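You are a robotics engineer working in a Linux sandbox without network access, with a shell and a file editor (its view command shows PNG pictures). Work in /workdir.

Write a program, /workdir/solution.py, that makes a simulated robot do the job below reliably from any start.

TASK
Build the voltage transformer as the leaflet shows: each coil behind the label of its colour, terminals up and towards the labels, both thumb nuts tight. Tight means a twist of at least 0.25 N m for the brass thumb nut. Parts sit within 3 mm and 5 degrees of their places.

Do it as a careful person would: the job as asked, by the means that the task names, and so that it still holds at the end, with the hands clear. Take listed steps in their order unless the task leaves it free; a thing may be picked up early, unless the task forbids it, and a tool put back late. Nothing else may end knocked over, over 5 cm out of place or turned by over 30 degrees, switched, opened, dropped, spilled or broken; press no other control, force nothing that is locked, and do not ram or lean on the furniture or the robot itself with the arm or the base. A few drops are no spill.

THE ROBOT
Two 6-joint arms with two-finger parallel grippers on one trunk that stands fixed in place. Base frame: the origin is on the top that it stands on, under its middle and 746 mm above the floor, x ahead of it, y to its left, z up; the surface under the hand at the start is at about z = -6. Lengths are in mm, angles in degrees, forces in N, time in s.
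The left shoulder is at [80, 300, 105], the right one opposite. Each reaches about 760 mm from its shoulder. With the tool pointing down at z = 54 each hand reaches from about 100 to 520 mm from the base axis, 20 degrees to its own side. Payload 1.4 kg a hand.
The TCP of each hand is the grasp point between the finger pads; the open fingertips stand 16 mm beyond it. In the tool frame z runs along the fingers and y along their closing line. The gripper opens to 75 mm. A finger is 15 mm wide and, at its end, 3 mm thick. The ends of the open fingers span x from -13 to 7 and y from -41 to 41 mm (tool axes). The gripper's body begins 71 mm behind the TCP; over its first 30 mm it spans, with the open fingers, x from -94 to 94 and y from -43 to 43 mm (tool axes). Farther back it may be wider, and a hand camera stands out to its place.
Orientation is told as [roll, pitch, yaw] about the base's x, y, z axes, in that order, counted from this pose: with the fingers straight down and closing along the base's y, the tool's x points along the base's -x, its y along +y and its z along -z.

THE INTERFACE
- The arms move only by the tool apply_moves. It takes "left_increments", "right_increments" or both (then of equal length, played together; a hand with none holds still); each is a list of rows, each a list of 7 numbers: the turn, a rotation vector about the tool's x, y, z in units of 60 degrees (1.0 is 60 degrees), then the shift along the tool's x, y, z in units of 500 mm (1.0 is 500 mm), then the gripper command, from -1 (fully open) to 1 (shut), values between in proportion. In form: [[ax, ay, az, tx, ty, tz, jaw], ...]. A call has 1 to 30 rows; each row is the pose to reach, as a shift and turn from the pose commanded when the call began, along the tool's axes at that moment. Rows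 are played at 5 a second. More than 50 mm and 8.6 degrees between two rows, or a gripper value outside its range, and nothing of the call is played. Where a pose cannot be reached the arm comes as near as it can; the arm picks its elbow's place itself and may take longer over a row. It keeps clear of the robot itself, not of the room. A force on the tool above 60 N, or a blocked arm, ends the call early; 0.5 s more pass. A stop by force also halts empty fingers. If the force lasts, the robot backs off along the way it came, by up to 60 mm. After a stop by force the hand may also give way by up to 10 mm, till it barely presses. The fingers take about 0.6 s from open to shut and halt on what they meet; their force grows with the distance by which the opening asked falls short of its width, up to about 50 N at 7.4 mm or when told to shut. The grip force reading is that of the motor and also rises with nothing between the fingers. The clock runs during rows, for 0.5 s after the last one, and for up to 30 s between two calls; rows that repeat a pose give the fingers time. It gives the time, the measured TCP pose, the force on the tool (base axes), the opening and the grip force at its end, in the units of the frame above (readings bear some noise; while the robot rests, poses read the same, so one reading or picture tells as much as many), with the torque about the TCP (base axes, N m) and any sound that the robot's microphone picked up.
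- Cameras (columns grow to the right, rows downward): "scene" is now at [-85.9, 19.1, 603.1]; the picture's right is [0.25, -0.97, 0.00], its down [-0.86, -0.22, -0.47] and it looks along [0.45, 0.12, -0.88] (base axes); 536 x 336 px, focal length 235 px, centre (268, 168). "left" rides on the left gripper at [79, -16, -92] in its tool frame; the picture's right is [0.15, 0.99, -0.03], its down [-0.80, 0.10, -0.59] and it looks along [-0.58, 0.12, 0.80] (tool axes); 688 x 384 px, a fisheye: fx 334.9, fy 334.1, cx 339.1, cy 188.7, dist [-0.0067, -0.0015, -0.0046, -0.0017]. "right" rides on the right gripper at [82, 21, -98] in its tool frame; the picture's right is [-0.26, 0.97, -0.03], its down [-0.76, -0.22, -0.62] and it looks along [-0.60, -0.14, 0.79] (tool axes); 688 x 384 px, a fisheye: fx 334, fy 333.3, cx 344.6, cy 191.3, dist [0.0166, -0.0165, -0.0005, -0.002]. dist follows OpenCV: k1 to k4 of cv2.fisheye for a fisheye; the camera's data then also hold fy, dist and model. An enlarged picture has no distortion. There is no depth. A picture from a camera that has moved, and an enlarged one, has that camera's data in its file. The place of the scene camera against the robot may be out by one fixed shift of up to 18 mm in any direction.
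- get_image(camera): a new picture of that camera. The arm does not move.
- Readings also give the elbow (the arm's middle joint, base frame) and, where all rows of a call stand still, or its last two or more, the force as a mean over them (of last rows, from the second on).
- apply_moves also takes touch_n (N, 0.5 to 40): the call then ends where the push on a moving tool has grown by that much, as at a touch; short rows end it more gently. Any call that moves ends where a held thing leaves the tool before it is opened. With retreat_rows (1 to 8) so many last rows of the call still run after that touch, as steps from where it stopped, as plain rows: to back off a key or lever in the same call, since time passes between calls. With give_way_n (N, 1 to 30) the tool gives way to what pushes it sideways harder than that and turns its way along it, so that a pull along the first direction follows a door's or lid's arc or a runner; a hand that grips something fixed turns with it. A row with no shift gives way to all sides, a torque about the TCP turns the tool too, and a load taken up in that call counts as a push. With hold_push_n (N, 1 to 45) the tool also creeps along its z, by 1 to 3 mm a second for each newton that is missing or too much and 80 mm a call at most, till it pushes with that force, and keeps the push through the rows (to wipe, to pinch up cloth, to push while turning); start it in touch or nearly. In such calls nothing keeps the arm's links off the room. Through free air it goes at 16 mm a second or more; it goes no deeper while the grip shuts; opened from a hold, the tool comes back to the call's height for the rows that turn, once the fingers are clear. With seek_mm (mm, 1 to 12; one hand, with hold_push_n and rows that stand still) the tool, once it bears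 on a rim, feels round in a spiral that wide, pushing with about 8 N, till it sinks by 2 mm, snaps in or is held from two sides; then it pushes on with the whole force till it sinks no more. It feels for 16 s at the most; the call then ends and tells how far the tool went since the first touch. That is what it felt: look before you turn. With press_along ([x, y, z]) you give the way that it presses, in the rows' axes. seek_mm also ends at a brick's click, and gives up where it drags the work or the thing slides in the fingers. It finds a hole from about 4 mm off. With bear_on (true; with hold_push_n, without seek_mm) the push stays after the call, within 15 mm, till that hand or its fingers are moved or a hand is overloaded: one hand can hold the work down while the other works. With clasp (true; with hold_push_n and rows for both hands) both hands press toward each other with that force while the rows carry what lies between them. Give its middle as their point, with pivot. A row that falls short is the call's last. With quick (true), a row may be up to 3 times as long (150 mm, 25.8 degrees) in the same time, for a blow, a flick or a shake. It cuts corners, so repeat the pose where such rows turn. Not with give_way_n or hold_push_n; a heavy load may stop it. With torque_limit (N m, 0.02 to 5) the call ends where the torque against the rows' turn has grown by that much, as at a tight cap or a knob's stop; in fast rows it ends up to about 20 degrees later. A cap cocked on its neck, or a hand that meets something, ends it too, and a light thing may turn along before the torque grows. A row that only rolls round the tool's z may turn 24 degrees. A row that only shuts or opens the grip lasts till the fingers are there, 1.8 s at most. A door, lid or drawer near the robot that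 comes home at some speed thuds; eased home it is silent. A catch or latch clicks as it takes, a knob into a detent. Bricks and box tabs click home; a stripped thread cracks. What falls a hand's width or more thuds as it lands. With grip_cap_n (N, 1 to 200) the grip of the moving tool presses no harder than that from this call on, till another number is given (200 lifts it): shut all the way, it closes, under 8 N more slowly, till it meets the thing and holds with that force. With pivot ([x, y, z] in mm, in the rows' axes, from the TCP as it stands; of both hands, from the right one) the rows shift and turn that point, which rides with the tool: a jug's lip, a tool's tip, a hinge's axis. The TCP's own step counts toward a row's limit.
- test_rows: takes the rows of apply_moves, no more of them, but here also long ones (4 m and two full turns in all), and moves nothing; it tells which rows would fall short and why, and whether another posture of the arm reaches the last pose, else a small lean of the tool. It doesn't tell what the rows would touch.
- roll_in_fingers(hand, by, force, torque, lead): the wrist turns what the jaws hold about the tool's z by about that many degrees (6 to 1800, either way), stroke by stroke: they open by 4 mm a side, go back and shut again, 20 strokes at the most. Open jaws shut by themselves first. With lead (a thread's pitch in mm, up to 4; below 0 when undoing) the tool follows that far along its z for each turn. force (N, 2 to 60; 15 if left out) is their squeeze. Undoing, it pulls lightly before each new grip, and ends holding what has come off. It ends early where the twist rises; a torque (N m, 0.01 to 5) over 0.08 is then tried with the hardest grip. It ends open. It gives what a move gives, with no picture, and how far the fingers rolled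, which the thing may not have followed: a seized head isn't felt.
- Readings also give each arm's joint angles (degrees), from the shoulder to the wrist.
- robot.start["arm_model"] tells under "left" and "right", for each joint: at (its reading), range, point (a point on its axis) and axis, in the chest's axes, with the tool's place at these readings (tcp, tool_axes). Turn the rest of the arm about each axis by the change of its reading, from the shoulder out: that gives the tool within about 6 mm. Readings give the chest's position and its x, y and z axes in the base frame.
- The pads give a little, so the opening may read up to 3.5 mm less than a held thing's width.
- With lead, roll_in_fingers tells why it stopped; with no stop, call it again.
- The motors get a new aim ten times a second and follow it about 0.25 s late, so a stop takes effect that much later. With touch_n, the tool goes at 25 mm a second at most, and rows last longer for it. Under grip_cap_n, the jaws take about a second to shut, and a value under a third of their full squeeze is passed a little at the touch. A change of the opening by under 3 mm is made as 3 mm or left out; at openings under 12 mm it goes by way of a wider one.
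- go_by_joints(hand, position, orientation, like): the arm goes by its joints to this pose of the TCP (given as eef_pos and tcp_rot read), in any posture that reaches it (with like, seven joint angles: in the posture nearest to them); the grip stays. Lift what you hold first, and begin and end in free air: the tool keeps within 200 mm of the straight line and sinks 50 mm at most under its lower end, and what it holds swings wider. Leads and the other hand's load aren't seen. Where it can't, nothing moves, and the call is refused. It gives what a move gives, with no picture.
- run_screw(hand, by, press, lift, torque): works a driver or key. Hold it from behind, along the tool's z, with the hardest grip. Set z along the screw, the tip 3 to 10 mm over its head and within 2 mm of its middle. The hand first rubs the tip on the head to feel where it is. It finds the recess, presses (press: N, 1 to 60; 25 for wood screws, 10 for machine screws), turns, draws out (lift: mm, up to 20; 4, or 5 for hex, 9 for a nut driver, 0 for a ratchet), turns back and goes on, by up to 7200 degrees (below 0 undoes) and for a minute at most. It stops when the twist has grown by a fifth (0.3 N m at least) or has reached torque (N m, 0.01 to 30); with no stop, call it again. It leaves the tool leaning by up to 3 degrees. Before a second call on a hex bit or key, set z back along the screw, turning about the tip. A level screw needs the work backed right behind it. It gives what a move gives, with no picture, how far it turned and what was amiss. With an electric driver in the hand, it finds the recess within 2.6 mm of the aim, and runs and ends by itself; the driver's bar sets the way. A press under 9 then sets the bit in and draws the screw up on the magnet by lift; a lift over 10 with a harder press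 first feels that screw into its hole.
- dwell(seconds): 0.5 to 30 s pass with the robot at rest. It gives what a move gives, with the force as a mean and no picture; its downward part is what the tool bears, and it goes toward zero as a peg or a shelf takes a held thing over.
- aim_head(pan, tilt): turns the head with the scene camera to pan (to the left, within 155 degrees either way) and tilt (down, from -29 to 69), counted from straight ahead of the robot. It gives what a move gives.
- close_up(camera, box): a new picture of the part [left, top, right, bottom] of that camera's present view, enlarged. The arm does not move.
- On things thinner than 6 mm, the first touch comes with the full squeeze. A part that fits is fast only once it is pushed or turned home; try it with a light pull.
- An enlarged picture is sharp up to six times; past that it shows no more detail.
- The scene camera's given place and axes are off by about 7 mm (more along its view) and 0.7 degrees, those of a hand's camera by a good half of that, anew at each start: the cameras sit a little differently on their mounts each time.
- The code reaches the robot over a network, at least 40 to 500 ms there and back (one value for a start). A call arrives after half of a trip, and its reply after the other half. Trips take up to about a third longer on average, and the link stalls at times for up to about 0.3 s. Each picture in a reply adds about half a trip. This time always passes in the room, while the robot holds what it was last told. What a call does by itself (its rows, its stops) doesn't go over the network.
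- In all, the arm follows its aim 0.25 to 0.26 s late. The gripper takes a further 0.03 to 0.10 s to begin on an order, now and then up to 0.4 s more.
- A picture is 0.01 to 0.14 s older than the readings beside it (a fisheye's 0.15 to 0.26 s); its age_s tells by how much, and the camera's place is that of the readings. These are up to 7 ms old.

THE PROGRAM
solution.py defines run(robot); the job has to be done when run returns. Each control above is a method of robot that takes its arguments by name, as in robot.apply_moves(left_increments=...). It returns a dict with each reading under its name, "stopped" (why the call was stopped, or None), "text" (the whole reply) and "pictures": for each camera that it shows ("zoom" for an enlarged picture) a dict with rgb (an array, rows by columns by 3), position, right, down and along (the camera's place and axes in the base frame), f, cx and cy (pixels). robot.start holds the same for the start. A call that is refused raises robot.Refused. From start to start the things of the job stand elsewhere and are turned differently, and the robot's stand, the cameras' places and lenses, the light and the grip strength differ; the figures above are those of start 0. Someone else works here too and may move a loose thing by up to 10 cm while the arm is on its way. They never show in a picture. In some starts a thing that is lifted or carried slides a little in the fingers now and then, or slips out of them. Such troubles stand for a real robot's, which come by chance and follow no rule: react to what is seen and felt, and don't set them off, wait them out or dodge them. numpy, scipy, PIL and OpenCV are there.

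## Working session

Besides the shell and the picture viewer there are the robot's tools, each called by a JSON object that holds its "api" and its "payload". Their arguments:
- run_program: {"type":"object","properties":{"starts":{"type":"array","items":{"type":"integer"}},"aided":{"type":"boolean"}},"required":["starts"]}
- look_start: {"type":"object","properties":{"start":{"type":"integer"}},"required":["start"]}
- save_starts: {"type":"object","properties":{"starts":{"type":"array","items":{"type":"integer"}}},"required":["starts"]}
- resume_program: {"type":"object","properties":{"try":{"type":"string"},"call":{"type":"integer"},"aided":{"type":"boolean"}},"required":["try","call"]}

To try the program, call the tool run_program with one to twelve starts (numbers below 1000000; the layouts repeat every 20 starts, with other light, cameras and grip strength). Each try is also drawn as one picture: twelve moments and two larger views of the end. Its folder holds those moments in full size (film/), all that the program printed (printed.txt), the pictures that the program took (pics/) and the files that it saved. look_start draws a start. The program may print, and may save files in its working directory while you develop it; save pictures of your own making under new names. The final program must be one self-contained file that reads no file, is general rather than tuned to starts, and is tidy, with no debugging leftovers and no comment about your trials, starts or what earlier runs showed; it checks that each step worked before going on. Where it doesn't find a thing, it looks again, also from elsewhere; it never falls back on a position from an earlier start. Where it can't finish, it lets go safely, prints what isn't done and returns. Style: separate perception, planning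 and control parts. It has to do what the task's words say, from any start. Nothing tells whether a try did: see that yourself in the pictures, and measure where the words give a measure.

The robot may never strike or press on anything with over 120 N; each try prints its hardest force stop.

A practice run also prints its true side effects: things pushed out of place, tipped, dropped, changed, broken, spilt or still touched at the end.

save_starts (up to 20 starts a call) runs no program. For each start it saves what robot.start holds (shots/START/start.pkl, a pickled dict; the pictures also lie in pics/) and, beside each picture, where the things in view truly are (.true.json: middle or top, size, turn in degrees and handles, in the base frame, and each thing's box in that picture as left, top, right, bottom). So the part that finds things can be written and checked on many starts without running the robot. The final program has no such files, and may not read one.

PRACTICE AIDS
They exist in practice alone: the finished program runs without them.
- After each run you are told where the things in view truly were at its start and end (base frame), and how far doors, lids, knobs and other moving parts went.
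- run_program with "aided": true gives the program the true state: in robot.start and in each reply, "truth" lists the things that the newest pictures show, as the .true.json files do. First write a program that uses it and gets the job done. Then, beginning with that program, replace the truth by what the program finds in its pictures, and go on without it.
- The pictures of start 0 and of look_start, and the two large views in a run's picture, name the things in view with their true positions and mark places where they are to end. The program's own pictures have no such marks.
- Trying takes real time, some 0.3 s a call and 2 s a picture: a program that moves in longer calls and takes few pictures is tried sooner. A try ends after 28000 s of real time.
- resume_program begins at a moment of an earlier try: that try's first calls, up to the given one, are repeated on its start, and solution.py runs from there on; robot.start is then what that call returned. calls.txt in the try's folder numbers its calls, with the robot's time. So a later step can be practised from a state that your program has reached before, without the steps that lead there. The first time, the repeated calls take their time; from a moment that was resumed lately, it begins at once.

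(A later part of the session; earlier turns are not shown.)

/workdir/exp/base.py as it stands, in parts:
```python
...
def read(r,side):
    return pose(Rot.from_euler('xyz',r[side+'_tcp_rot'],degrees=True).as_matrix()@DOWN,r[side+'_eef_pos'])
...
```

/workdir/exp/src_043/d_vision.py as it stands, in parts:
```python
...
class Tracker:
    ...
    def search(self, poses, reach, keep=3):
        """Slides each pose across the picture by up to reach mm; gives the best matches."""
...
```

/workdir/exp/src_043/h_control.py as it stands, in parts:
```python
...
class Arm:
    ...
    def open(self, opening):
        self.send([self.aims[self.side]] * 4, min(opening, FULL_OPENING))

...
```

```bash
cd /workdir && cat src/i_job.py
```

```text
# ======================================================================================
# Control: the steps of the job
# ======================================================================================

SQUEEZE = {COLLAR: 30.0, RED_COIL: 35.0, BLUE_COIL: 35.0}  # N; the other parts take the hardest grip
ATTEMPTS = 12
HEAD_AIMS = ((0, 58), (40, 55), (-40, 55))


class Fitter:
    def __init__(self, robot):
        self.robot = robot
        self.world = World(robot.start)
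        self.eyes = Eyes(robot, self.world)
        aims = {side: arm.motors for side, arm in self.world.arms.items()}
        self.arms = {side: Arm(robot, self.world, side, aims) for side in SIDES}
        self.trying, self.failures = [], []  # each as (side, tool pose)

    def use(self, side):
        """The arm, with the other one out of its way."""
        self.arms[other(side)].fold()
        return self.arms[side]

    # Looking round

    def take_bearings(self, side, count=2):
        """Measures the nearest things in the hand camera's view, which tells where the arm is."""
        def remoteness(thing):
            return norm(self.eyes.seen_by(side, thing)()[:3, 3]) / math.sqrt(thing.shape.body.radius)

        for thing in sorted(self.world.lying(), key=remoteness):
            if count and thing.kind is not LEAFLET and self.eyes.follow(thing, side):
                count -= 1

    def look_round(self, fallen):
        for pan, tilt in HEAD_AIMS:
            if self.world.lost():
                self.eyes.aim_head(pan, tilt)
                self.eyes.search("scene", fallen)
        self.eyes.aim_head(*HEAD_AIMS[0])

    def views_of(self, point, count):
        """Takes a hand's camera to one view of the point after another, and tells which hand's."""
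        for side, joints in vantages(self.world, point, count):
            with contextlib.suppress(NoPath):
                arm = self.use(side)
                arm.opening = FULL_OPENING
                arm.travel(joints)
                self.take_bearings(side, 1)
                yield side

    def find(self, thing):
        world, eyes = self.world, self.eyes
        fallen = thing is not world.core
        self.look_round(fallen)
        if thing.place:
            middle = carry(world.pose(thing), thing.shape.body.middle)
            for side in self.views_of(middle + thing.shape.body.radius * Z, 2 * fallen):
                if eyes.identify_at(thing, side, middle[:2], fallen):
                    break
            return
        for spot in eyes.blind_spots(thing):
            for side in self.views_of(spot, 2):
                eyes.search(side, fallen)
                if thing.place:
                    return
        raise Setback(f"the {thing.kind.name} is nowhere to be seen")

    def find_on_core(self, part, seat):
        """Looks for a part that was lost over its seat at all heights of the limb or stud."""
        world = self.world
        if part.last_seen is None:
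            return False
        last = inverse(world.pose(world.core) @ seat) @ part.last_seen
        if norm(last[:2, 3]) > 20:
            return False
        quarter = 90 * round(heading(last[:3, 0]) / 90)
        top = carry(world.pose(world.core) @ seat, (STUD_TOP - seat[2, 3] + 2) * Z)
        for side in itertools.chain(SIDES, self.views_of(top, 3)):
            for height in np.arange(0, STUD_TOP - seat[2, 3] + 6, 12):
                part.place, part.local = "core", seat @ shift(z=height) @ turn(quarter * Z)
                if self.eyes.compare(part, side):
                    return True
                part.place = None
        return False

    def take_stock(self):
        """Folds the arms and checks that all things are still where they were."""
        for arm in self.arms.values():
            arm.fold()
        for thing in self.world.lying():
            if thing.kind is not LEAFLET and self.eyes.follow(thing, "scene") is False:
                self.world.lose(thing)

    def survey(self):
        """Finds what the arms have to keep clear of, before they move."""
        self.eyes.search("scene")
        self.eyes.survey_table()
        if not self.world.leaflet.place:
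            self.look_round(False)
        self.eyes.aim_head(*HEAD_AIMS[0])
        for side in SIDES:
            self.eyes.measure_mount(side)
            self.take_bearings(side)

    def leave_start(self):
        for side, arm in self.arms.items():
            tool = way_off_leaflet(self.world, side)
            if tool is not None:
                arm.glide(tool, 15, 0)
            arm.fold()

    def get_ready(self):
        """Finds the things and learns the errors of both arms; tells on which side the red label is."""
        world = self.world
        world.place_walls()
        self.leave_start()
        self.look_round(False)
        world.place_walls()
        if not world.core.place:
            self.find(world.core)
        for side, arm in self.arms.items():
            toward = np.clip(heading(world.pose(world.core)[:3, 3] - arm_root(side)), -50, 50)
            for wrist in ((-15, 20, 35), (-25, -20, -35)):
                joints = np.array([toward, -15, 0, *wrist])
                with contextlib.suppress(NoPath):
                    if Clearance(world, side).gaps(joints, FULL_OPENING, 20, True).min() > 10:
                        arm.travel(joints)
                        self.take_bearings(side)
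                        if world.lost():
                            self.eyes.search(side)
            arm.fold()
        return self.read_labels()

    def read_labels(self):
        """1 if the red label is at the core's +x end, else -1."""
        world = self.world
        labels = carry(world.pose(world.core), (0, LABEL_YS[0], 20))
        for camera in itertools.chain(["scene"], self.views_of(labels, 4)):
            self.see_lying(world.core, camera, False)
            if abs(world.red_side) >= 8:
                return np.sign(world.red_side)
        raise Setback("the labels can't be seen")

    # Taking and setting down

    def see_lying(self, thing, camera, sure=True):
        """Checks that the thing is where it was; tells whether the camera can see it."""
        measure = self.eyes.compare if thing.place == "core" else self.eyes.follow
        seen = measure(thing, camera)
        if seen is False:
            self.world.lose(thing)
            raise Setback(f"the {thing.kind.name} isn't where it was")
        if seen is None and sure:
            raise Setback(f"the {camera} camera can't see the {thing.kind.name}")
        return bool(seen)

    def see_held(self, part):
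        part.loose = all(self.eyes.inspect(part, part.place, play=play) is False for play in (1, 3))
        if part.loose:
            raise Setback(f"it can't be seen how the {part.kind.name} sits in the fingers")

    def approach(self, thing, side, grip, opening, rise=None):
        """Takes the open hand, by sight, to where its way in to the grip on the thing begins."""
        arm = self.use(side)
        arm.lead, arm.opening = np.zeros(6), min(opening, FULL_OPENING)
        for short_by in (70, 0):
            arm.travel(arm.state.joints_for(backed_off(self.world.pose(thing) @ grip, 1, rise)), short_by)
            self.see_lying(thing, side, not short_by)
        arm.learn_lead()
        return arm

    def close_in(self, thing, arm, grip, rise=None):
        for share in (0.2,) if rise is None else (0.7, 0.4, 0.15):
            arm.settle(backed_off(self.world.pose(thing) @ grip, share, rise), 3.0)
            self.see_lying(thing, arm.side, False)
        arm.settle(self.world.pose(thing) @ grip)

    def pick(self, part, hold):
        grip = inverse(self.world.pose(part)) @ hold.pose @ hold.grip.pose
        arm = self.approach(part, hold.side, grip, hold.grip.width + APPROACH_SLACK, hold.rise)
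        with arm.excursion():
            self.close_in(part, arm, grip, hold.rise)
            arm.grasp(hold.grip.width, SQUEEZE.get(part.kind, HARDEST))
            part.place, part.local = arm.side, inverse(hold.grip.pose)
            arm.glide(shift(z=10) @ arm.state.tool, 4, 0)
        arm.learn_lead()
        self.see_held(part)

    def set_down(self, part, hold):
        world, arm = self.world, self.use(hold.side)
        arm.travel(arm.state.joints_for(backed_off(hold.pose @ inverse(part.local))))
        arm.learn_lead()
        self.take_bearings(arm.side, 1)
        self.eyes.inspect(part, arm.side)
        tool, had_tumbled = hold.pose @ inverse(part.local), part.tumbled
        with arm.excursion():
            arm.settle(shift(z=8) @ tool, 2.5)
            arm.glide(shift(z=-2.5) @ tool, 3)
            world.lay(part, world.pose(part), 3.0)
            arm.open(hold.grip.width + APPROACH_SLACK)
            arm.lead = np.zeros(6)
        if not had_tumbled:
            self.see_lying(part, arm.side, False)
        elif not self.eyes.identify(part, arm.side, [world.pose(part)], 15, False):
            world.lose(part)

    def drag(self, thing):
        """Draws a thing that is out of reach over the table: the core by a limb, a part from behind."""
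        world = self.world
        for side, tool, pull in itertools.islice(plan_drags(world, thing, self.failures), 150):
            if all(map(self.use(side).reaches, (tool, shift(*pull) @ tool))):
                break
        else:
            raise Setback(f"no hand gets at the {thing.kind.name}")
        trace("drag", side, tool[:3, 3], pull, world.arms[side].joints_for(tool))
        self.trying = [(side, tool)]
        opening = LIMB_WIDTH + APPROACH_SLACK if thing is world.core else 0
        grip = inverse(world.pose(thing)) @ tool
        arm = self.approach(thing, side, grip, opening)
        self.close_in(thing, arm, grip)
        tool = world.pose(thing) @ grip
        try:
            if opening:
                arm.grasp(LIMB_WIDTH, HARDEST)
            for share in np.linspace(0, 1, 7)[1:]:
                arm.glide(shift(*share * pull) @ tool, 4)
                trace("dragging", arm.lag(), arm.reading[side + "_wrist_force"])
                if not opening:
                    arm.learn_lead(0.5)
        finally:
            world.lay(thing, arm.state.tool @ inverse(grip), 8.0)
            if opening:
                arm.glide(arm.state.tool)
                arm.open(opening)
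            arm.glide(backed_off(arm.state.tool, 1.6, None if opening else 25))
        self.see_lying(thing, side)

    # Fitting

    def tool_over(self, part, seat, height):
        return self.world.pose(self.world.core) @ shift(z=height) @ seat @ inverse(part.local)

    def bring_over(self, part, seat):
        """Takes the held part over the studs. If it hides the core from the hand, the head checks both."""
        arm, core, height = self.use(part.place), self.world.core, HOVER - seat[2, 3]
        for short_by in (60, 0):
            arm.travel(arm.state.joints_for(self.tool_over(part, seat, height)), short_by)
            arm.learn_lead()
            self.see_held(part)
            if not self.see_lying(core, arm.side, False):
                self.see_lying(core, "scene", False)
                self.eyes.follow(part, "scene")
        arm.settle(self.tool_over(part, seat, height), 4.0)

    def steer(self, part, seat, height, bearing):
        """Moves the held part to that height over the seat; gives its twist from the seat as then seen."""
        arm = self.arms[part.place]
        arm.glide(self.tool_over(part, seat, height), 2 if bearing else 8)
        arm.learn_lead(0.6, bearing)
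        if not self.eyes.compare(part, arm.side):
            self.see_held(part)
            self.see_lying(self.world.core, arm.side, False)
        off = self.world.off_seat(part, seat)
        trace("lower", off, "goal %.1f" % height, "lag", arm.lag(), arm.reading[arm.side + "_wrist_force"])
        return off

    def line_up(self, part, seat, mouth):
        """Brings the part just over the mouth, the height at which it meets the limb or stud."""
        off = self.world.off_seat(part, seat)
        for tries in range(14):
            miss = norm(off[3:5]) + (0 if part.kind is NUT else 0.4 * abs(off[2]))
            if off[5] < mouth + 4 and (miss < 0.45 + 0.12 * tries or off[5] < mouth + 0.8):
                return
            off = self.steer(part, seat, mouth + max(2, 0.3 * (off[5] - mouth)), False)
        raise Setback(f"the {part.kind.name} can't be lined up")

    def enter(self, part, seat, mouth):
        """Gets the part past the mouth. New landings vary the distance, which a camera tells worst."""
        sight = -unit(inverse(self.eyes.seen_by(part.place, part)())[:2, 3])
        for landing in range(7):
            aim = seat @ shift(*1.8 * math.sin(2.4 * landing) * sight)
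            self.line_up(part, aim, mouth)
            self.see_lying(self.world.core, part.place)
            height = mouth
            for _ in range(4):
                height = self.steer(part, aim, min(height, mouth) - 3.5, True)[5]
                if height < mouth - 3:
                    return
            self.steer(part, aim, mouth + 6, False)
        raise Setback(f"the {part.kind.name} doesn't go on")

    def sink(self, part, seat, end):
        """Slides the part down to about that height over its seat. As it is guided, what it seems
        to be off by beyond its play is the camera's error."""
        off, stalls = self.world.off_seat(part, seat), 0
        while off[5] > end + 2 + min(stalls, 3):
            height, error = off[5], off[3:5] - off[3:5].clip(*both(SEAT_PLAY))
            off = self.steer(part, seat @ shift(*error), max(end - 1.5, height - 8) - stalls, True)
            off[3:5] += error
            stalls = stalls + 1 if off[5] > height - 1 else 0
            if stalls > 5:
                raise Setback(f"the {part.kind.name} sticks")

    def put_on(self, part, hold):
        world, arm = self.world, self.arms[hold.side]
        seat = inverse(world.pose(world.core)) @ hold.pose
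        self.bring_over(part, seat)
        rest = THREAD_LENGTH if part.kind is NUT else 0.0
        with arm.excursion():
            self.enter(part, seat, (LIMB_TOP if part.kind in SLIDES else STUD_TOP) - seat[2, 3])
            self.sink(part, seat, max(rest, hold.short_by))
            part.place, part.local = "core", shift(z=rest) @ seat
            arm.open(hold.grip.width + RELEASE_SLACK)
            arm.lead = np.zeros(6)
            if not self.eyes.compare(part, arm.side):
                world.lose(part)
            trace("seated", part.kind.name, part.place, world.off_seat(part, seat))

    def screw_down(self, nut, seat):
        stroke = plan_stroke(self.world, nut, seat, self.failures)
        if stroke is None:
            raise Setback("no hand can turn the thumb nut")
        side, grip, half_stroke = stroke
        trace("stroke", side, half_stroke, angle_between(grip[:3, 0], Z) - 90)
        arm = self.use(side)
        wrench = Wrench(arm, nut, seat, grip, half_stroke)
        self.trying = [(side, wrench.tool(0))]
        arm.lead, arm.opening = np.zeros(6), STROKE_OPENING
        arm.travel(arm.state.joints_for(shift(z=20) @ wrench.tool(0)))
        self.see_lying(self.world.core, side, False)
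        with arm.excursion():
            arm.settle(wrench.tool(0), 2.0)
            self.eyes.compare(nut, side)
            free_turn = 360 * (wrench.height / THREAD_PITCH + 0.5)
            for turned in np.arange(0, free_turn + 1500, 2 * half_stroke):
                wrench.swing_back()
                self.eyes.compare(nut, side)
                trace("screw", self.world.off_seat(nut, seat)[3:], arm.lag())
                if wrench.height > 0.45 and turned < free_turn:
                    wrench.spin()
                elif wrench.tighten() and wrench.height < 2:
                    print(f"A thumb nut is tight at about {wrench.tightness:.2f} N m.")
                    wrench.sweep(0)
                    return
        raise Setback("the thumb nut doesn't get tight")

    @staticmethod
    def is_seated(part, seat):
        if part.place != "core":
            return False
        off = inverse(seat) @ part.local
        highest = 2.5 + (THREAD_LENGTH if part.kind is NUT else 0)
        return norm(off[:2, 3]) < 2.5 and -2.5 < off[2, 3] < highest and angle_between(off[:3, 2], Z) < 5

    def advance(self, part, seat):
        """Does the next thing that brings the part nearer to being fitted."""
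        world = self.world
        self.trying = []
        if not world.core.place:
            self.find(world.core)
        elif not part.place:
            if not self.find_on_core(part, seat):
                self.find(part)
        elif self.is_seated(part, seat):
            if part.kind is NUT:
                self.screw_down(part, seat)
            world.fasten(part, seat)
        elif (world.core.is_bare and part.place == "table"
              and distance_from_arms(world.pose(world.core)) > CORE_REACH):
            self.drag(world.core)
        else:
            self.move_on(part, seat)

    def move_on(self, part, seat):
        """Does the first leg of the part's route to its seat."""
        router = Router(self.world, part, seat, self.failures)
        hold = router.next_hold(lambda hold: self.use(hold.side).reaches(hold.tool))
        if hold is None:
            if part.place == "table" and router.is_beyond_reach():
                return self.drag(part)
            raise Setback(f"the {part.kind.name} has no way to its seat")
        self.trying = [(hold.side, hold.pose @ hold.grip.pose)]
        if part.place not in SIDES:
            self.pick(part, hold)
        elif hold.is_seat:
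            self.put_on(part, hold)
        else:
            self.set_down(part, hold)

    def fit(self, part, seat):
        world = self.world
        checkpoint(self, "fit", part.kind, seat)
        self.take_stock()
        if part.place and world.lost():
            self.eyes.search("scene")
        for _ in range(12):
            self.advance(part, seat)
            if part not in world.things:
                return
        raise Setback("it gets no further")

    def persist(self, task, step, *arguments):
        """Does a step, anew after each setback."""
        self.failures = []
        for _ in range(ATTEMPTS):
            self.trying = []
            try:
                return step(*arguments)
            except (Setback, self.robot.Refused) as setback:
                print(f"Setback in {task}: {setback}")
                self.failures += self.trying
        raise Setback(f"{task} failed")

    def build(self):
        world = self.world
        self.survey()
        red = self.persist("getting ready", self.get_ready)
        for step in STEPS:
            seats = [(kind, shift(red * x, 0, z)) for kind, x, z in step]
            seats.sort(key=lambda item: -distance_from_arms(world.pose(world.core) @ item[1]))
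            for kind, seat in seats:
                parts = [thing for thing in world.things if thing.kind is kind]
                part = next((thing for thing in parts if thing.place), parts[0])
                self.persist(f"fitting the {kind.name}", self.fit, part, seat)

    def stand_clear(self):
        """Sets down what the hands still hold and takes them out of the way."""
        for side, arm in self.arms.items():
            part = self.world.held_by(side)
            try:
                if part:
                    self.set_down(part, Router(self.world, part, np.eye(4), []).resting_place())
                arm.fold()
            except (Setback, self.robot.Refused) as setback:
                print(f"The {side} hand isn't clear: {setback}")


def run(robot):
    fitter = Fitter(robot)
    try:
        fitter.build()
        print("The transformer is built.")
    except Exception as error:
        names = [thing.kind.name for thing in fitter.world.things if thing.kind not in (LEAFLET, CORE)]
        print(f"Stopped: {error}. Not fitted: {', '.join(names)}.")
    fitter.stand_clear()
```

```bash
cd /workdir && cat src/h_control.py
```

```text
# ======================================================================================
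# Control: moving the arms
# ======================================================================================

HARDEST, SPINNING_SQUEEZE = 200.0, 15.0  # N
STICTION = np.array([0.03, 0.2, 0.15, 0.55, 0.42, 0.42])  # how far a command has to lead to move each joint
TIGHT = 0.42  # N m: the 0.25 that the job asks for, and a margin for the rough reading


class Arm:
    """Drives one arm to true poses, making up for its learnt errors, its sag and its friction."""

    def __init__(self, robot, world, side, aims):
        self.robot, self.world, self.side, self.state = robot, world, side, world.arms[side]
        self.aims = aims  # the motor angles last commanded, of both arms
        self.lead = np.zeros(6)  # how far the command has to lie beyond the wanted motor angles
        self.wanted = self.state.motors
        self.opening = FULL_OPENING
        self.reading = robot.start
        self.trail = []  # the postures passed since the arm was last folded

    def rows(self, aims, opening):
        """Motor angles as the rows of one call."""
        back = inverse(link_poses(self.aims[self.side])[-1])
        twists = np.array([to_twist(back @ link_poses(aim)[-1]) for aim in aims])
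        for before, vector in zip(twists[:, :3], twists[1:, :3]):
            if norm(vector - before) > 180:
                vector -= 360 * unit(vector)
        rows = np.insert(twists / np.repeat([60, 500], 3), 6, 1 - 2 * opening / FULL_OPENING, axis=1)
        return {self.side + "_increments": rows.tolist()}

    def reaches(self, tool):
        """Whether the robot, which keeps clear of itself, would take the tool there and round about."""
        tools = np.array([backed_off(tool)] + [shift(*4 * way) @ tool for way in (X, Y, -X, -Y)])
        ends = self.state.motors_for(self.state.joints_for(tools)).clip(JOINT_LOW, JOINT_HIGH)
        aims = np.vstack([np.linspace(self.aims[self.side], ends[0], 12), ends[1:]])
        text = self.robot.test_rows(**self.rows(aims, self.opening))["text"]
        short = re.search(r"fall short: row ([\d, ]+)", text)
        if short: trace("guard", self.side, ends[1].round(), text[:130])
        return not short or int(short[1].split(",")[-1]) <= 12

    def send(self, aims, opening, **options):
        """Plays one call; tells what kept the arm from its end, if anything."""
        self.reading = self.robot.apply_moves(**self.rows(aims, opening), **options)
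        self.world.take(self.reading)
        self.aims[self.side], self.opening = aims[-1], opening
        lag = norm((aims[-1] - self.lead - self.state.motors) * LEVERS)
        if self.reading["stopped"]:
            self.aims.update({side: arm.motors for side, arm in self.world.arms.items()})
        elif "out of reach" in self.reading["text"] and lag > 12:
            self.aims[self.side], self.lead = self.state.motors, np.zeros(6)
            return "the arm doesn't get there"
        return self.reading["stopped"]

    def aims_along(self, path, step):
        """Motor angles for rows that lead through the postures, at most step mm apart."""
        aims, self.wanted, flank = [self.aims[self.side]], self.state.motors, 0.0
        for joints in path:
            before, self.wanted = self.wanted, self.state.motors_for(joints)
            if joint_room(self.wanted) < -2 or joints[2] < STRAIGHT_ELBOW + 0.1:
                raise NoPath("that is out of the arm's reach")
            flank = np.clip(flank + (self.wanted - before) / 0.2, -1, 1)
            aim = np.clip(self.wanted + self.lead + flank * STICTION, JOINT_LOW, JOINT_HIGH)
            tools = [link_poses(between)[-1] for between in np.linspace(aims[-1], aim, 5)]
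            twists = 4 * np.array([to_twist(inverse(a) @ b) for a, b in zip(tools, tools[1:])])
            angle, length = norm(twists.reshape(-1, 2, 3), axis=2).max(axis=0)
            count = max(pieces(angle, 7.0), pieces(length, step))
            aims += list(np.linspace(aims[-1], aim, count + 1)[1:])
        return aims[1:]

    def follow(self, path, step=30.0, rest=2, **options):
        aims = self.aims_along(path, step)
        aims += aims[-1:] * rest
        for rows in np.array_split(aims, pieces(len(aims), 30)):
            stop = self.send(rows, self.opening, **options)
            load = self.world.held_by(self.side)
            if load and (self.state.opening < 8 or "left the tool" in (stop or "")):
                trace("SLIP", load.kind.name, self.world.pose(load)[:3, 3])
                self.world.lose(load)
                raise Setback(f"the {load.kind.name} slipped out of the fingers")
            if stop:
                raise Setback(stop)

    def travel(self, goal, short_by=0.0):
        """Goes to a posture on a clear path, or stops that far before its end."""
        opening = max(self.opening, self.state.opening)
        path = Pathfinder(self.world, self.side, goal, opening).path(self.trail)
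        if path is None:
            raise NoPath("the arm has no clear path")
        self.trail += path
        path.insert(0, self.state.joints)
        gone = np.cumsum([0, *norm(np.diff(path, axis=0) * LEVERS, axis=1)])
        end = gone[-1] - short_by
        if end > 0:
            last = np.array([np.interp(end, gone, angles) for angles in np.transpose(path)])
            self.follow(path[1:np.searchsorted(gone, end)] + [last])
            trace("travel lag", self.lag())

    def glide(self, tool, step=8.0, rest=2, **options):
        """Moves the tool on a straight line."""
        here = self.state.tool
        count = pieces(norm(tool[:3, 3] - here[:3, 3]), 15)
        tools = np.array([blend(here, tool, share) for share in np.linspace(0, 1, count + 1)[1:]])
        self.follow(self.state.joints_for(tools), step, rest, **options)

    @contextlib.contextmanager
    def excursion(self):
        """Brings the tool straight back to where it is now, whatever happens in between."""
        tool = self.state.tool
        try:
            yield
        finally:
            self.glide(tool, 10)

    def lag(self):
        """By what shift the tool has come to rest short of where it was sent."""
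        return (link_poses(self.wanted)[-1] - link_poses(self.state.motors)[-1])[:3, 3]

    def learn_lead(self, gain=0.7, bearing=False):
        """Makes up for the last move's lag in the next. While bearing on something, not in height."""
        wanted = self.wanted
        if bearing:
            wanted = solve_joints(shift(z=-self.lag()[2]) @ link_poses(wanted)[-1])
        self.lead = np.clip(self.lead + gain * (wanted - self.state.motors), -6, 6)

    def settle(self, tool, tolerance=1.2):
        for _ in range(5):
            self.glide(tool)
            self.learn_lead()
            if norm(self.lag() * (1, 1, 1.5)) < tolerance:
                break

    def twist(self, point):
        """The moment on the tool about the upright through the point, in N m."""
        lever = (self.state.tool[:3, 3] - point) / 1000
        moment, force = self.reading[self.side + "_moment"], self.reading[self.side + "_wrist_force"]
        return moment[2] + np.cross(lever, force)[2]

    def open(self, opening):
        self.send([self.aims[self.side]] * 4, min(opening, FULL_OPENING))

    def shut(self, force):
        self.send([self.aims[self.side]] * 7, 0.0, grip_cap_n=force)

    def grasp(self, width, force):
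        """Shuts the fingers on something that wide, or else opens them again."""
        opening = self.opening
        self.shut(force)
        trace("width", self.state.opening, self.reading[self.side + "_finger_force"])
        if not -8 < self.state.opening - width < 3:
            self.open(opening)
            raise Setback("the fingers missed their hold")

    def fold(self):
        """Takes the arm out of the way. As rows count from the last command, that is then set anew."""
        goal = folded_posture(self.world, self.side)
        if norm((self.state.joints - goal) * LEVERS) < 25:
            return
        self.lead = np.zeros(6)
        self.travel(goal)
        self.trail = []
        tool = shift(*arm_root(self.side)) @ link_poses(self.aims[self.side])[-1] @ DOWN
        orientation = Rotation.from_matrix(tool[:3, :3]).as_euler("xyz", degrees=True)
        with contextlib.suppress(self.robot.Refused):
            self.reading = self.robot.go_by_joints(
                hand=self.side, position=tool[:3, 3].tolist(), orientation=orientation.tolist(),
                like=self.reading[self.side + "_joint angles"])
            self.world.take(self.reading)
            trace("resync", self.lag(), self.reading["stopped"])


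class Wrench:
    """A hand that turns a thumb nut on its stud. Angles count clockwise from a stroke's middle."""

    def __init__(self, arm, nut, seat, grip, half_stroke):
        self.arm, self.world, self.nut, self.seat = arm, arm.world, nut, seat
        self.grip, self.half_stroke = grip, half_stroke
        self.angle, self.step = 0.0, 10.0
        self.idle_twist = 0.1  # what the turning hand reads with nothing in it
        self.tightness = 0.0  # the twist that the nut has taken

    @property
    def height(self):
        return self.world.off_seat(self.nut, self.seat)[5]

    def tool(self, angle):
        nut = self.world.pose(self.world.core) @ self.seat @ shift(z=self.height)
        return nut @ turn(-angle * Z) @ self.grip

    def sweep(self, end):
        """Turns the hand to that angle and gives the twist that it reads there."""
        angles = np.linspace(self.angle, end, pieces(abs(end - self.angle), 6.5) + 1)[1:]
        self.angle = end
        self.arm.follow(self.arm.state.joints_for(np.array([self.tool(angle) for angle in angles])))
        return self.arm.twist(self.world.pose(self.nut)[:3, 3])

    def swing_back(self):
        self.sweep(-self.half_stroke)
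        self.arm.learn_lead(0.4)

    @contextlib.contextmanager
    def gripping(self, force):
        self.arm.shut(force)
        try:
            yield
        finally:
            self.arm.open(STROKE_OPENING)

    def spin(self):
        """A stroke with a grip so light that it slips once the nut is down."""
        with self.gripping(SPINNING_SQUEEZE):
            self.sweep(self.half_stroke)
        self.nut.local = shift(z=-THREAD_PITCH * self.half_stroke / 180) @ self.nut.local

    def tighten(self):
        """A stroke in small steps with the hardest grip; tells whether the nut is tight."""
        twists = [0.0]
        with self.gripping(HARDEST):
            while self.angle < self.half_stroke and np.mean(twists[-2:]) < self.idle_twist + TIGHT + 0.05:
                twists.append(self.sweep(min(self.half_stroke, self.angle + self.step)))
                if twists[-1] > self.idle_twist + 0.12:
                    self.step = 3.0
        trace("twists", np.array(twists))
        if twists[-1] < self.idle_twist + TIGHT:
            return False
        end = self.angle
        self.idle_twist = np.mean([self.sweep(end - back) for back in (9, 6, 3, 0)][2:])
        trace("idle", self.idle_twist)
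        self.tightness = np.mean(twists[-2:]) - self.idle_twist
        return self.tightness > TIGHT
```

```bash
cd /workdir && awk '/353s drag/,/505s route/' runs/044_start6013/printed.txt | sed "s/  */ /g; s/\[ /[/g; s/array//g" | cut -c1-170 | head -90
```

```text
353s drag left [729.05 268.67 18.59] [-57.57 -16.9 0. ] [-2.8 60.35 -31.89 -73.93 14.02 103.17]
355s travel lag [-1.62 -0.22 -1.33]
 [194] follow yoke left sup 0.87 n 188 col 0.86 d [-0.16 -0.11 0.04 0.86 0.08 -0.67]
 miss [-0.16 -0.11 0.04 0.86 0.08 -0.67] chi 0
357s travel lag [-1.04 -2. -0.16]
 [195] follow yoke left sup 0.83 n 169 col 0.73 d [-0.07 -0.06 -0.08 0.22 0.11 0.26]
 miss [-0.07 -0.06 -0.08 0.22 0.11 0.26] chi 0
 [196] follow yoke left sup 0.80 n 119 col 0.68 d [0.04 0.09 -0.26 0.31 0.45 -0.11]
 miss [0.04 0.09 -0.26 0.31 0.45 -0.11] chi 1
363s dragging [-4.42 -0.93 -2.95] [12.9, 0.0, 0.4]
365s dragging [-5.46 -3.95 -6.3 ] [13.8, 0.3, -0.8]
367s dragging [-8.18 -4. -9.25] [14.4, 1.4, -0.6]
369s dragging [-7.4 -0.7 -10.59] [9.5, 1.3, 2.0]
371s dragging [-7.73 1.51 -11.04] [5.4, 0.7, 1.6]
373s dragging [-6.67 2.12 -10.58] [5.0, 0.7, 1.9]
 [197] follow yoke left sup 0.48 n 155 col 0.54 d [0.29 -0.08 0.7 29.18 -21.05 0.63]
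Setback in fitting the yoke: the yoke isn't where it was
379s travel lag [0.97 -0.08 0.11]
380s resync [0.67 -0.28 0.61] None
 [198] follow core scene sup 0.80 n 1121 col 0.36 d [-0.05 -0.23 -0.05 0.7 -0.44 1.24]
 miss [-0.05 -0.23 -0.05 0.7 -0.44 1.24] chi 3
 [199] follow thumb nut scene sup 0.68 n 107 col 0.95 d [-0.09 -0.17 -0. 0.09 -0.02 -0.05]
 miss [-0.09 -0.17 -0. 0.09 -0.02 -0.05] chi 0
 [200] follow thumb nut scene sup 0.88 n 108 col 0.90 d [-0.28 0.36 -0. 0.08 0.05 -0.31]
 miss [-0.28 0.36 -0. 0.08 0.05 -0.31] chi 0
 [201] follow clamp bar scene sup 0.79 n 178 col 1.00 d [0.1 -0.03 -0.01 -0.06 -0.03 -0.62]
 miss [0.1 -0.03 -0.01 -0.06 -0.03 -0.62] chi 0
 [202] identify yoke sup 0.97 n 188 col 0.71 d [0. 0. 0. 0. 0. 0.]
385s lies yoke True 0.48647755791562863 -1.395282664697306 [0. -0.01 1. ]
 miss [-0.46 -0.16 0. 0.04 -0.1 -1.15] chi 1
388s travel lag [0.04 0.24 -1.43]
 [203] follow yoke left sup 1.00 n 169 col 0.66 d [-0.23 0.18 -0.38 -1.07 -1.45 -0.08]
 miss [-0.23 0.18 -0.38 -1.07 -1.45 -0.08] chi 1
 [204] identify yoke sup 1.00 n 169 col 0.70 d [0. 0. 0. 0. 0. 0.]
391s lies yoke True 0.3376052420275873 -0.17287732143728451 [-0. -0.01 1. ]
 miss [-0.32 0.12 -0. -0.03 -0.07 0.01] chi 0
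392s route yoke 8.5 45 [('left', ([657., 255.]), 23, 5.4, 0, 18), ('left', ([160., -20.]), 23, 2.0, 0, 18), ('right', ([160., -20.]), 30, 0.3, 0, 0), ('right', ([344., 34
394s travel lag [-0.81 -0.04 -0.45]
 [205] follow yoke left sup 0.92 n 188 col 0.74 d [0.37 0.21 -0.23 -1.66 0.34 3.56]
 miss [0.37 0.21 -0.23 -1.66 0.34 3.56] chi 5
395s travel lag [0.19 -0.22 -1.24]
 [206] follow yoke left sup 0.86 n 146 col 0.92 d [-0.56 -0.45 0.09 0.73 0.02 3.37]
 miss [-0.56 -0.45 0.09 0.73 0.02 3.37] chi 4
 [207] follow yoke left sup 0.79 n 146 col 0.88 d [-0.17 -0.12 -0.33 -1.23 -0.56 0.08]
 miss [-0.17 -0.12 -0.33 -1.23 -0.56 0.08] chi 2
402s width 32.4 53.6
Setback in fitting the yoke: the fingers missed their hold
407s travel lag [-1.86 -1.49 -0.08]
407s resync [-0.06 1.61 0.12] None
 [208] follow core scene sup 0.80 n 1121 col 0.36 d [-0.05 -0.22 -0.03 0.6 -0.36 1.22]
 miss [-0.05 -0.22 -0.03 0.6 -0.36 1.22] chi 3
 [209] follow thumb nut scene sup 0.69 n 107 col 0.95 d [-0.08 -0.18 -0. 0.08 -0.02 -0.04]
 miss [-0.08 -0.18 -0. 0.08 -0.02 -0.04] chi 0
 [210] follow thumb nut scene sup 0.88 n 108 col 0.90 d [-0.28 0.37 -0. 0.07 0.05 -0.3 ]
 miss [-0.28 0.37 -0. 0.07 0.05 -0.3 ] chi 0
 [211] follow clamp bar scene sup 0.79 n 178 col 1.00 d [0.11 -0.04 -0.01 -0.07 -0.03 -0.64]
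 miss [0.11 -0.04 -0.01 -0.07 -0.03 -0.64] chi 0
 [212] follow yoke scene sup 0.97 n 188 col 0.71 d [-0.24 -0. 0.28 0.41 -0.74 0.2 ]
 miss [-0.24 -0. 0.28 0.41 -0.74 0.2 ] chi 1
410s route yoke 9.9 45 [('left', ([656., 255.]), 23, 6.8, 0, 18), ('left', ([160., -20.]), 23, 2.0, 0, 18), ('right', ([160., -20.]), 30, 0.3, 0, 0), ('right', ([344., 34
412s travel lag [-1.35 -1.45 1.58]
 [213] follow yoke left sup 0.97 n 152 col 0.93 d [-0.25 -0.23 0.18 -0.09 -1. 2.81]
 miss [-0.25 -0.23 0.18 -0.09 -1. 2.81] chi 1
413s travel lag [-4.09 0.01 -1.44]
 [214] follow yoke left sup 0.89 n 146 col 0.92 d [-0.09 -0.11 -0.17 -1.19 0.5 0.61]
 miss [-0.09 -0.11 -0.17 -1.19 0.5 0.61] chi 3
 [215] follow yoke left sup 0.83 n 146 col 0.87 d [-0.08 0.08 -0.14 -0.14 -0.22 -0.67]
 miss [-0.08 0.08 -0.14 -0.14 -0.22 -0.67] chi 1
421s width 33.6 54.2
Setback in fitting the yoke: the fingers missed their hold
425s travel lag [2.78 1.72 -0.52]
426s resync [1.88 -0.48 0.38] None
 [216] follow core scene sup 0.79 n 1121 col 0.36 d [-0.04 -0.22 -0.03 0.54 -0.32 1.19]
 miss [-0.04 -0.22 -0.03 0.54 -0.32 1.19] chi 3
 [217] follow thumb nut scene sup 0.69 n 107 col 0.95 d [-0.09 -0.17 -0. 0.08 -0.03 -0.05]
 miss [-0.09 -0.17 -0. 0.08 -0.03 -0.05] chi 0
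 [218] follow thumb nut scene sup 0.89 n 108 col 0.90 d [-0.28 0.37 -0. 0.06 0.05 -0.28]
 miss [-0.28 0.37 -0. 0.06 0.05 -0.28] chi 0
 [219] follow clamp bar scene sup 0.79 n 179 col 1.00 d [0.1 -0.05 -0.01 -0.06 -0.03 -0.63]
 miss [0.1 -0.05 -0.01 -0.06 -0.03 -0.63] chi 0
 [220] follow yoke scene sup 0.96 n 188 col 0.71 d [-0.24 -0.02 -0.63 0.74 -1.19 0.48]
 miss [-0.24 -0.02 -0.63 0.74 -1.19 0.48] chi 6
428s route yoke 11.4 45 [('left', ([656., 254.]), 23, 8.3, 0, 18), ('left', ([160., -20.]), 23, 2.0, 0, 18), ('right', ([160., -20.]), 30, 0.3, 0, 0), ('right', ([344., 3
430s travel lag [-1.85 -0.48 -2.47]
 [221] follow yoke left sup 0.92 n 141 col 0.94 d [-0.16 -0.1 -0.4 1.08 -1.34 1.34]
 miss [-0.16 -0.1 -0.4 1.08 -1.34 1.34] chi 2
432s travel lag [-3.92 -1.57 -2.13]
 [222] follow yoke left sup 0.84 n 146 col 0.92 d [-0.44 -0.23 -0.36 0.43 -2.03 2.72]
 miss [-0.44 -0.23 -0.36 0.43 -2.03 2.72] chi 4
 [223] follow yoke left sup 0.86 n 146 col 0.87 d [0.2 0.19 -0.38 -0.57 1.37 -0.37]
```

```bash
cd /workdir && grep -nE "YOKE|LIMB_WIDTH" src/b_parts.py | head; python3 - <<'E'
import glob,re
for f in sorted(glob.glob('runs/*/printed.txt')):
    L=open(f).read().split('\n')
    for i,l in enumerate(L):
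        m=re.search(r"route (.*?) ([\d.]+) \d+ \[\('(\w+)', array\(\[(.*?)\]\), (-?\d+), ([\d.]+), (\d+), (-?\d+)\)",l)
        if m and abs(int(m[8]))>=6:
            out=[]
            for k in L[i+1:i+60]:
                if ' route ' in k: break
                if re.search('width|Setback|SLIP|inspect',k): out.append(re.sub(' +',' ',k)[:75])
            if any('width' in o for o in out): print(f[5:-12],m[1],m[3],m[4],m[5],m[8],'|',' | '.join(out[:3]))
E
```

```text
7:LIMB_X, LIMB_WIDTH = 35.0, 28.0
9:COLLAR_HEIGHT, COIL_HEIGHT, YOKE_HEIGHT, BAR_HEIGHT, NUT_HEIGHT = 9.0, 52.0, 26.0, 9.0, 13.0
138:YOKE = Kind("yoke", beam_shape(49, 14, YOKE_HEIGHT), "grey", 0.78, 2, 2, (90 * X, 90 * Y))
146:    [(YOKE, 0.0, LIMB_TOP)],
147:    [(BAR, 0.0, LIMB_TOP + YOKE_HEIGHT)],
148:    [(NUT, x, LIMB_TOP + YOKE_HEIGHT + BAR_HEIGHT) for x in both(LIMB_X)],
032_start13 yoke left 660., 253. 34 18 | 541s width 27.7 53.7 |  [208] inspect yoke left sup 0.58 n 113 col 0.74 d [ 0.17 -0.62 -0.4 0.05 0 |  [209] inspect yoke left sup 0.64 n 98 col 0.79 d [ 0.78 0.37 0.66 -1.84 2.
032_start16 yoke right -12., 158. 45 18 | 696s width 27.8 54.5 |  [260] inspect yoke right sup 0.52 n 52 col 0.96 d [-0.23 -2.01 0.61 -0.07  |  [261] inspect yoke right sup 0.45 n 38 col 0.99 d [ 1.69 6.36 0.15 0.33 -0
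032_start16 thumb nut right 28., 74. -12 -13 | 1645s width 24.3 55.3 |  [412] inspect thumb nut right sup 0.96 n 71 col 0.85 d [-0.14 -0.75 -0.15 
039_start56 yoke right  -8., 156. 34 18 | 467s width 27.8 55.2 |  [205] inspect yoke right sup 0.33 n 108 col 0.93 d [-0.16 0.51 -0.06 -0.24 |  [206] inspect yoke right sup 0.40 n 108 col 0.93 d [-3.31 0.01 0.27 -3.22 
039_start56 thumb nut right 31., 73. -12 -13 | 1392s width 23.2 55.4 |  [359] inspect thumb nut right sup 0.55 n 65 col 0.88 d [ 0.6 0.01 0. 0.29  |  [360] inspect thumb nut right sup 0.97 n 65 col 0.87 d [ 6.9 -0.63 -0.11 0
039_start6 red coil left 299., 199. 0 90 | 445s width 51.8 33.4 |  [166] inspect red coil left sup 0.95 n 148 col 0.20 d [ 0.01 -0.27 0.19 -1
040_start13 yoke left 659., 253. 34 18 | 525s width 29.1 53.5 |  [212] inspect yoke left sup 0.53 n 87 col 0.79 d [-0.16 6.3 -1.75 0.93 0.2 |  [213] inspect yoke left sup 0.60 n 128 col 0.50 d [ -1.28 -1.8 0.12 -2.46 
040_start7 yoke left 306., 370. 0 -90 | 513s width 25.8 57.0 |  [205] inspect yoke left sup 1.00 n 59 col 0.95 d [ 0.05 -0.09 0.09 -0.42 0
041_start1 red coil left 441., 126. 0 -90 | 462s width 51.9 31.4 |  [204] inspect red coil left sup 0.95 n 144 col 0.06 d [-0.14 -0.24 0.1 0.0
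041_start20 blue coil left 459., 126. -45 -18 | 344s width 55.4 29.7 |  [162] inspect blue coil left sup 0.57 n 129 col 0.18 d [-0.4 -2.25 1.01 -0 |  [163] inspect blue coil left sup 0.77 n 116 col 0.17 d [-0.35 -6.76 -0.63 
041_start21 red coil left 455., 123. 0 -90 | 442s width 51.8 30.1 |  [207] inspect red coil left sup 0.96 n 144 col 0.25 d [ 0.16 0.01 0.3 -0.0
041_start21 thumb nut left 542., 240. -46 -13 | 934s width 23.8 52.1 |  [376] inspect thumb nut left sup 0.90 n 89 col 0.80 d [ 0.29 0.88 -0.18 0.
041_start3 blue coil right 262., -45. 55 -18 | 323s width 55.7 30.2 |  [149] inspect blue coil right sup 0.43 n 106 col 0.05 d [-1.84 -0.6 -0.32  |  [150] inspect blue coil right sup 0.58 n 123 col 0.39 d [27.78 -3.72 10.13
041_start3 yoke right  423., -111. 0 -90 | 602s width 25.8 52.1 |  [256] inspect yoke right sup 0.97 n 64 col 0.83 d [-0.01 -0.25 -0.06 -0.47
041_start38 red coil left 347.,  28. 0 90 | 314s width 61.5 31.7 | Setback in fitting the red coil: the fingers missed their hold
041_start38 red coil left 346.,  29. 0 90 | 343s width 52.0 31.5 |  [153] inspect red coil left sup 0.91 n 96 col 0.19 d [-0.47 0.33 -0.06 -0.
041_start38 yoke left 335., 475. 0 90 | 819s width 25.8 53.1 |  [297] inspect yoke left sup 0.97 n 59 col 1.00 d [-0.1 -0.04 1.37 0.43 0.4
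041_start7 yoke left 308., 373. 0 -90 | 452s width 25.8 57.0 |  [188] inspect yoke left sup 1.00 n 57 col 0.95 d [-0.1 -0.11 0.11 -0.66 1.
042_start21 red coil left 454., 125. 45 18 | 399s width 59.8 30.7 | Setback in fitting the red coil: the fingers missed their hold
042_start21 red coil left 455., 125. -45 -18 | 427s width 60.0 31.0 | Setback in fitting the red coil: the fingers missed their hold
042_start21 red coil left 455., 125. 45 18 | 493s width 59.4 31.3 | Setback in fitting the red coil: the fingers missed their hold
042_start21 red coil left 456., 125. 0 -90 | 557s width 51.8 31.9 |  [223] inspect red coil left sup 0.95 n 144 col 0.22 d [ 0.24 0.21 0.16 2.9
042_start38 red coil left 262.,  22. 0 -90 | 342s width 52.0 31.1 |  [151] inspect red coil left sup 0.95 n 144 col 0.17 d [ 0.12 -0.15 -0.28 1
042_start6 red coil left 245., 236. 0 90 | 395s width 51.9 33.0 |  [166] inspect red coil left sup 0.95 n 150 col 0.24 d [-0.05 0.2 0.1 0.55 
044_start6013 yoke left 657., 255. 23 18 | 402s width 32.4 53.6 | Setback in fitting the yoke: the fingers missed their hold
044_start6013 yoke left 656., 255. 23 18 | 421s width 33.6 54.2 | Setback in fitting the yoke: the fingers missed their hold
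044_start6013 yoke left 656., 254. 23 18 | 438s width 31.3 46.4 | Setback in fitting the yoke: the fingers missed their hold
044_start6013 yoke left 657., 254. 23 18 | 457s width 32.9 54.3 | Setback in fitting the yoke: the fingers missed their hold
044_start8016 yoke right  -6., 161. 34 18 | 398s width 33.0 54.0 | Setback in fitting the yoke: the fingers missed their hold
044_start8016 thumb nut left 677., 280. 46 -13 | 671s width 24.6 55.4 |  [278] inspect thumb nut left sup 1.00 n 54 col 0.81 d [ 0.06 0.24 0.05 -0.
```

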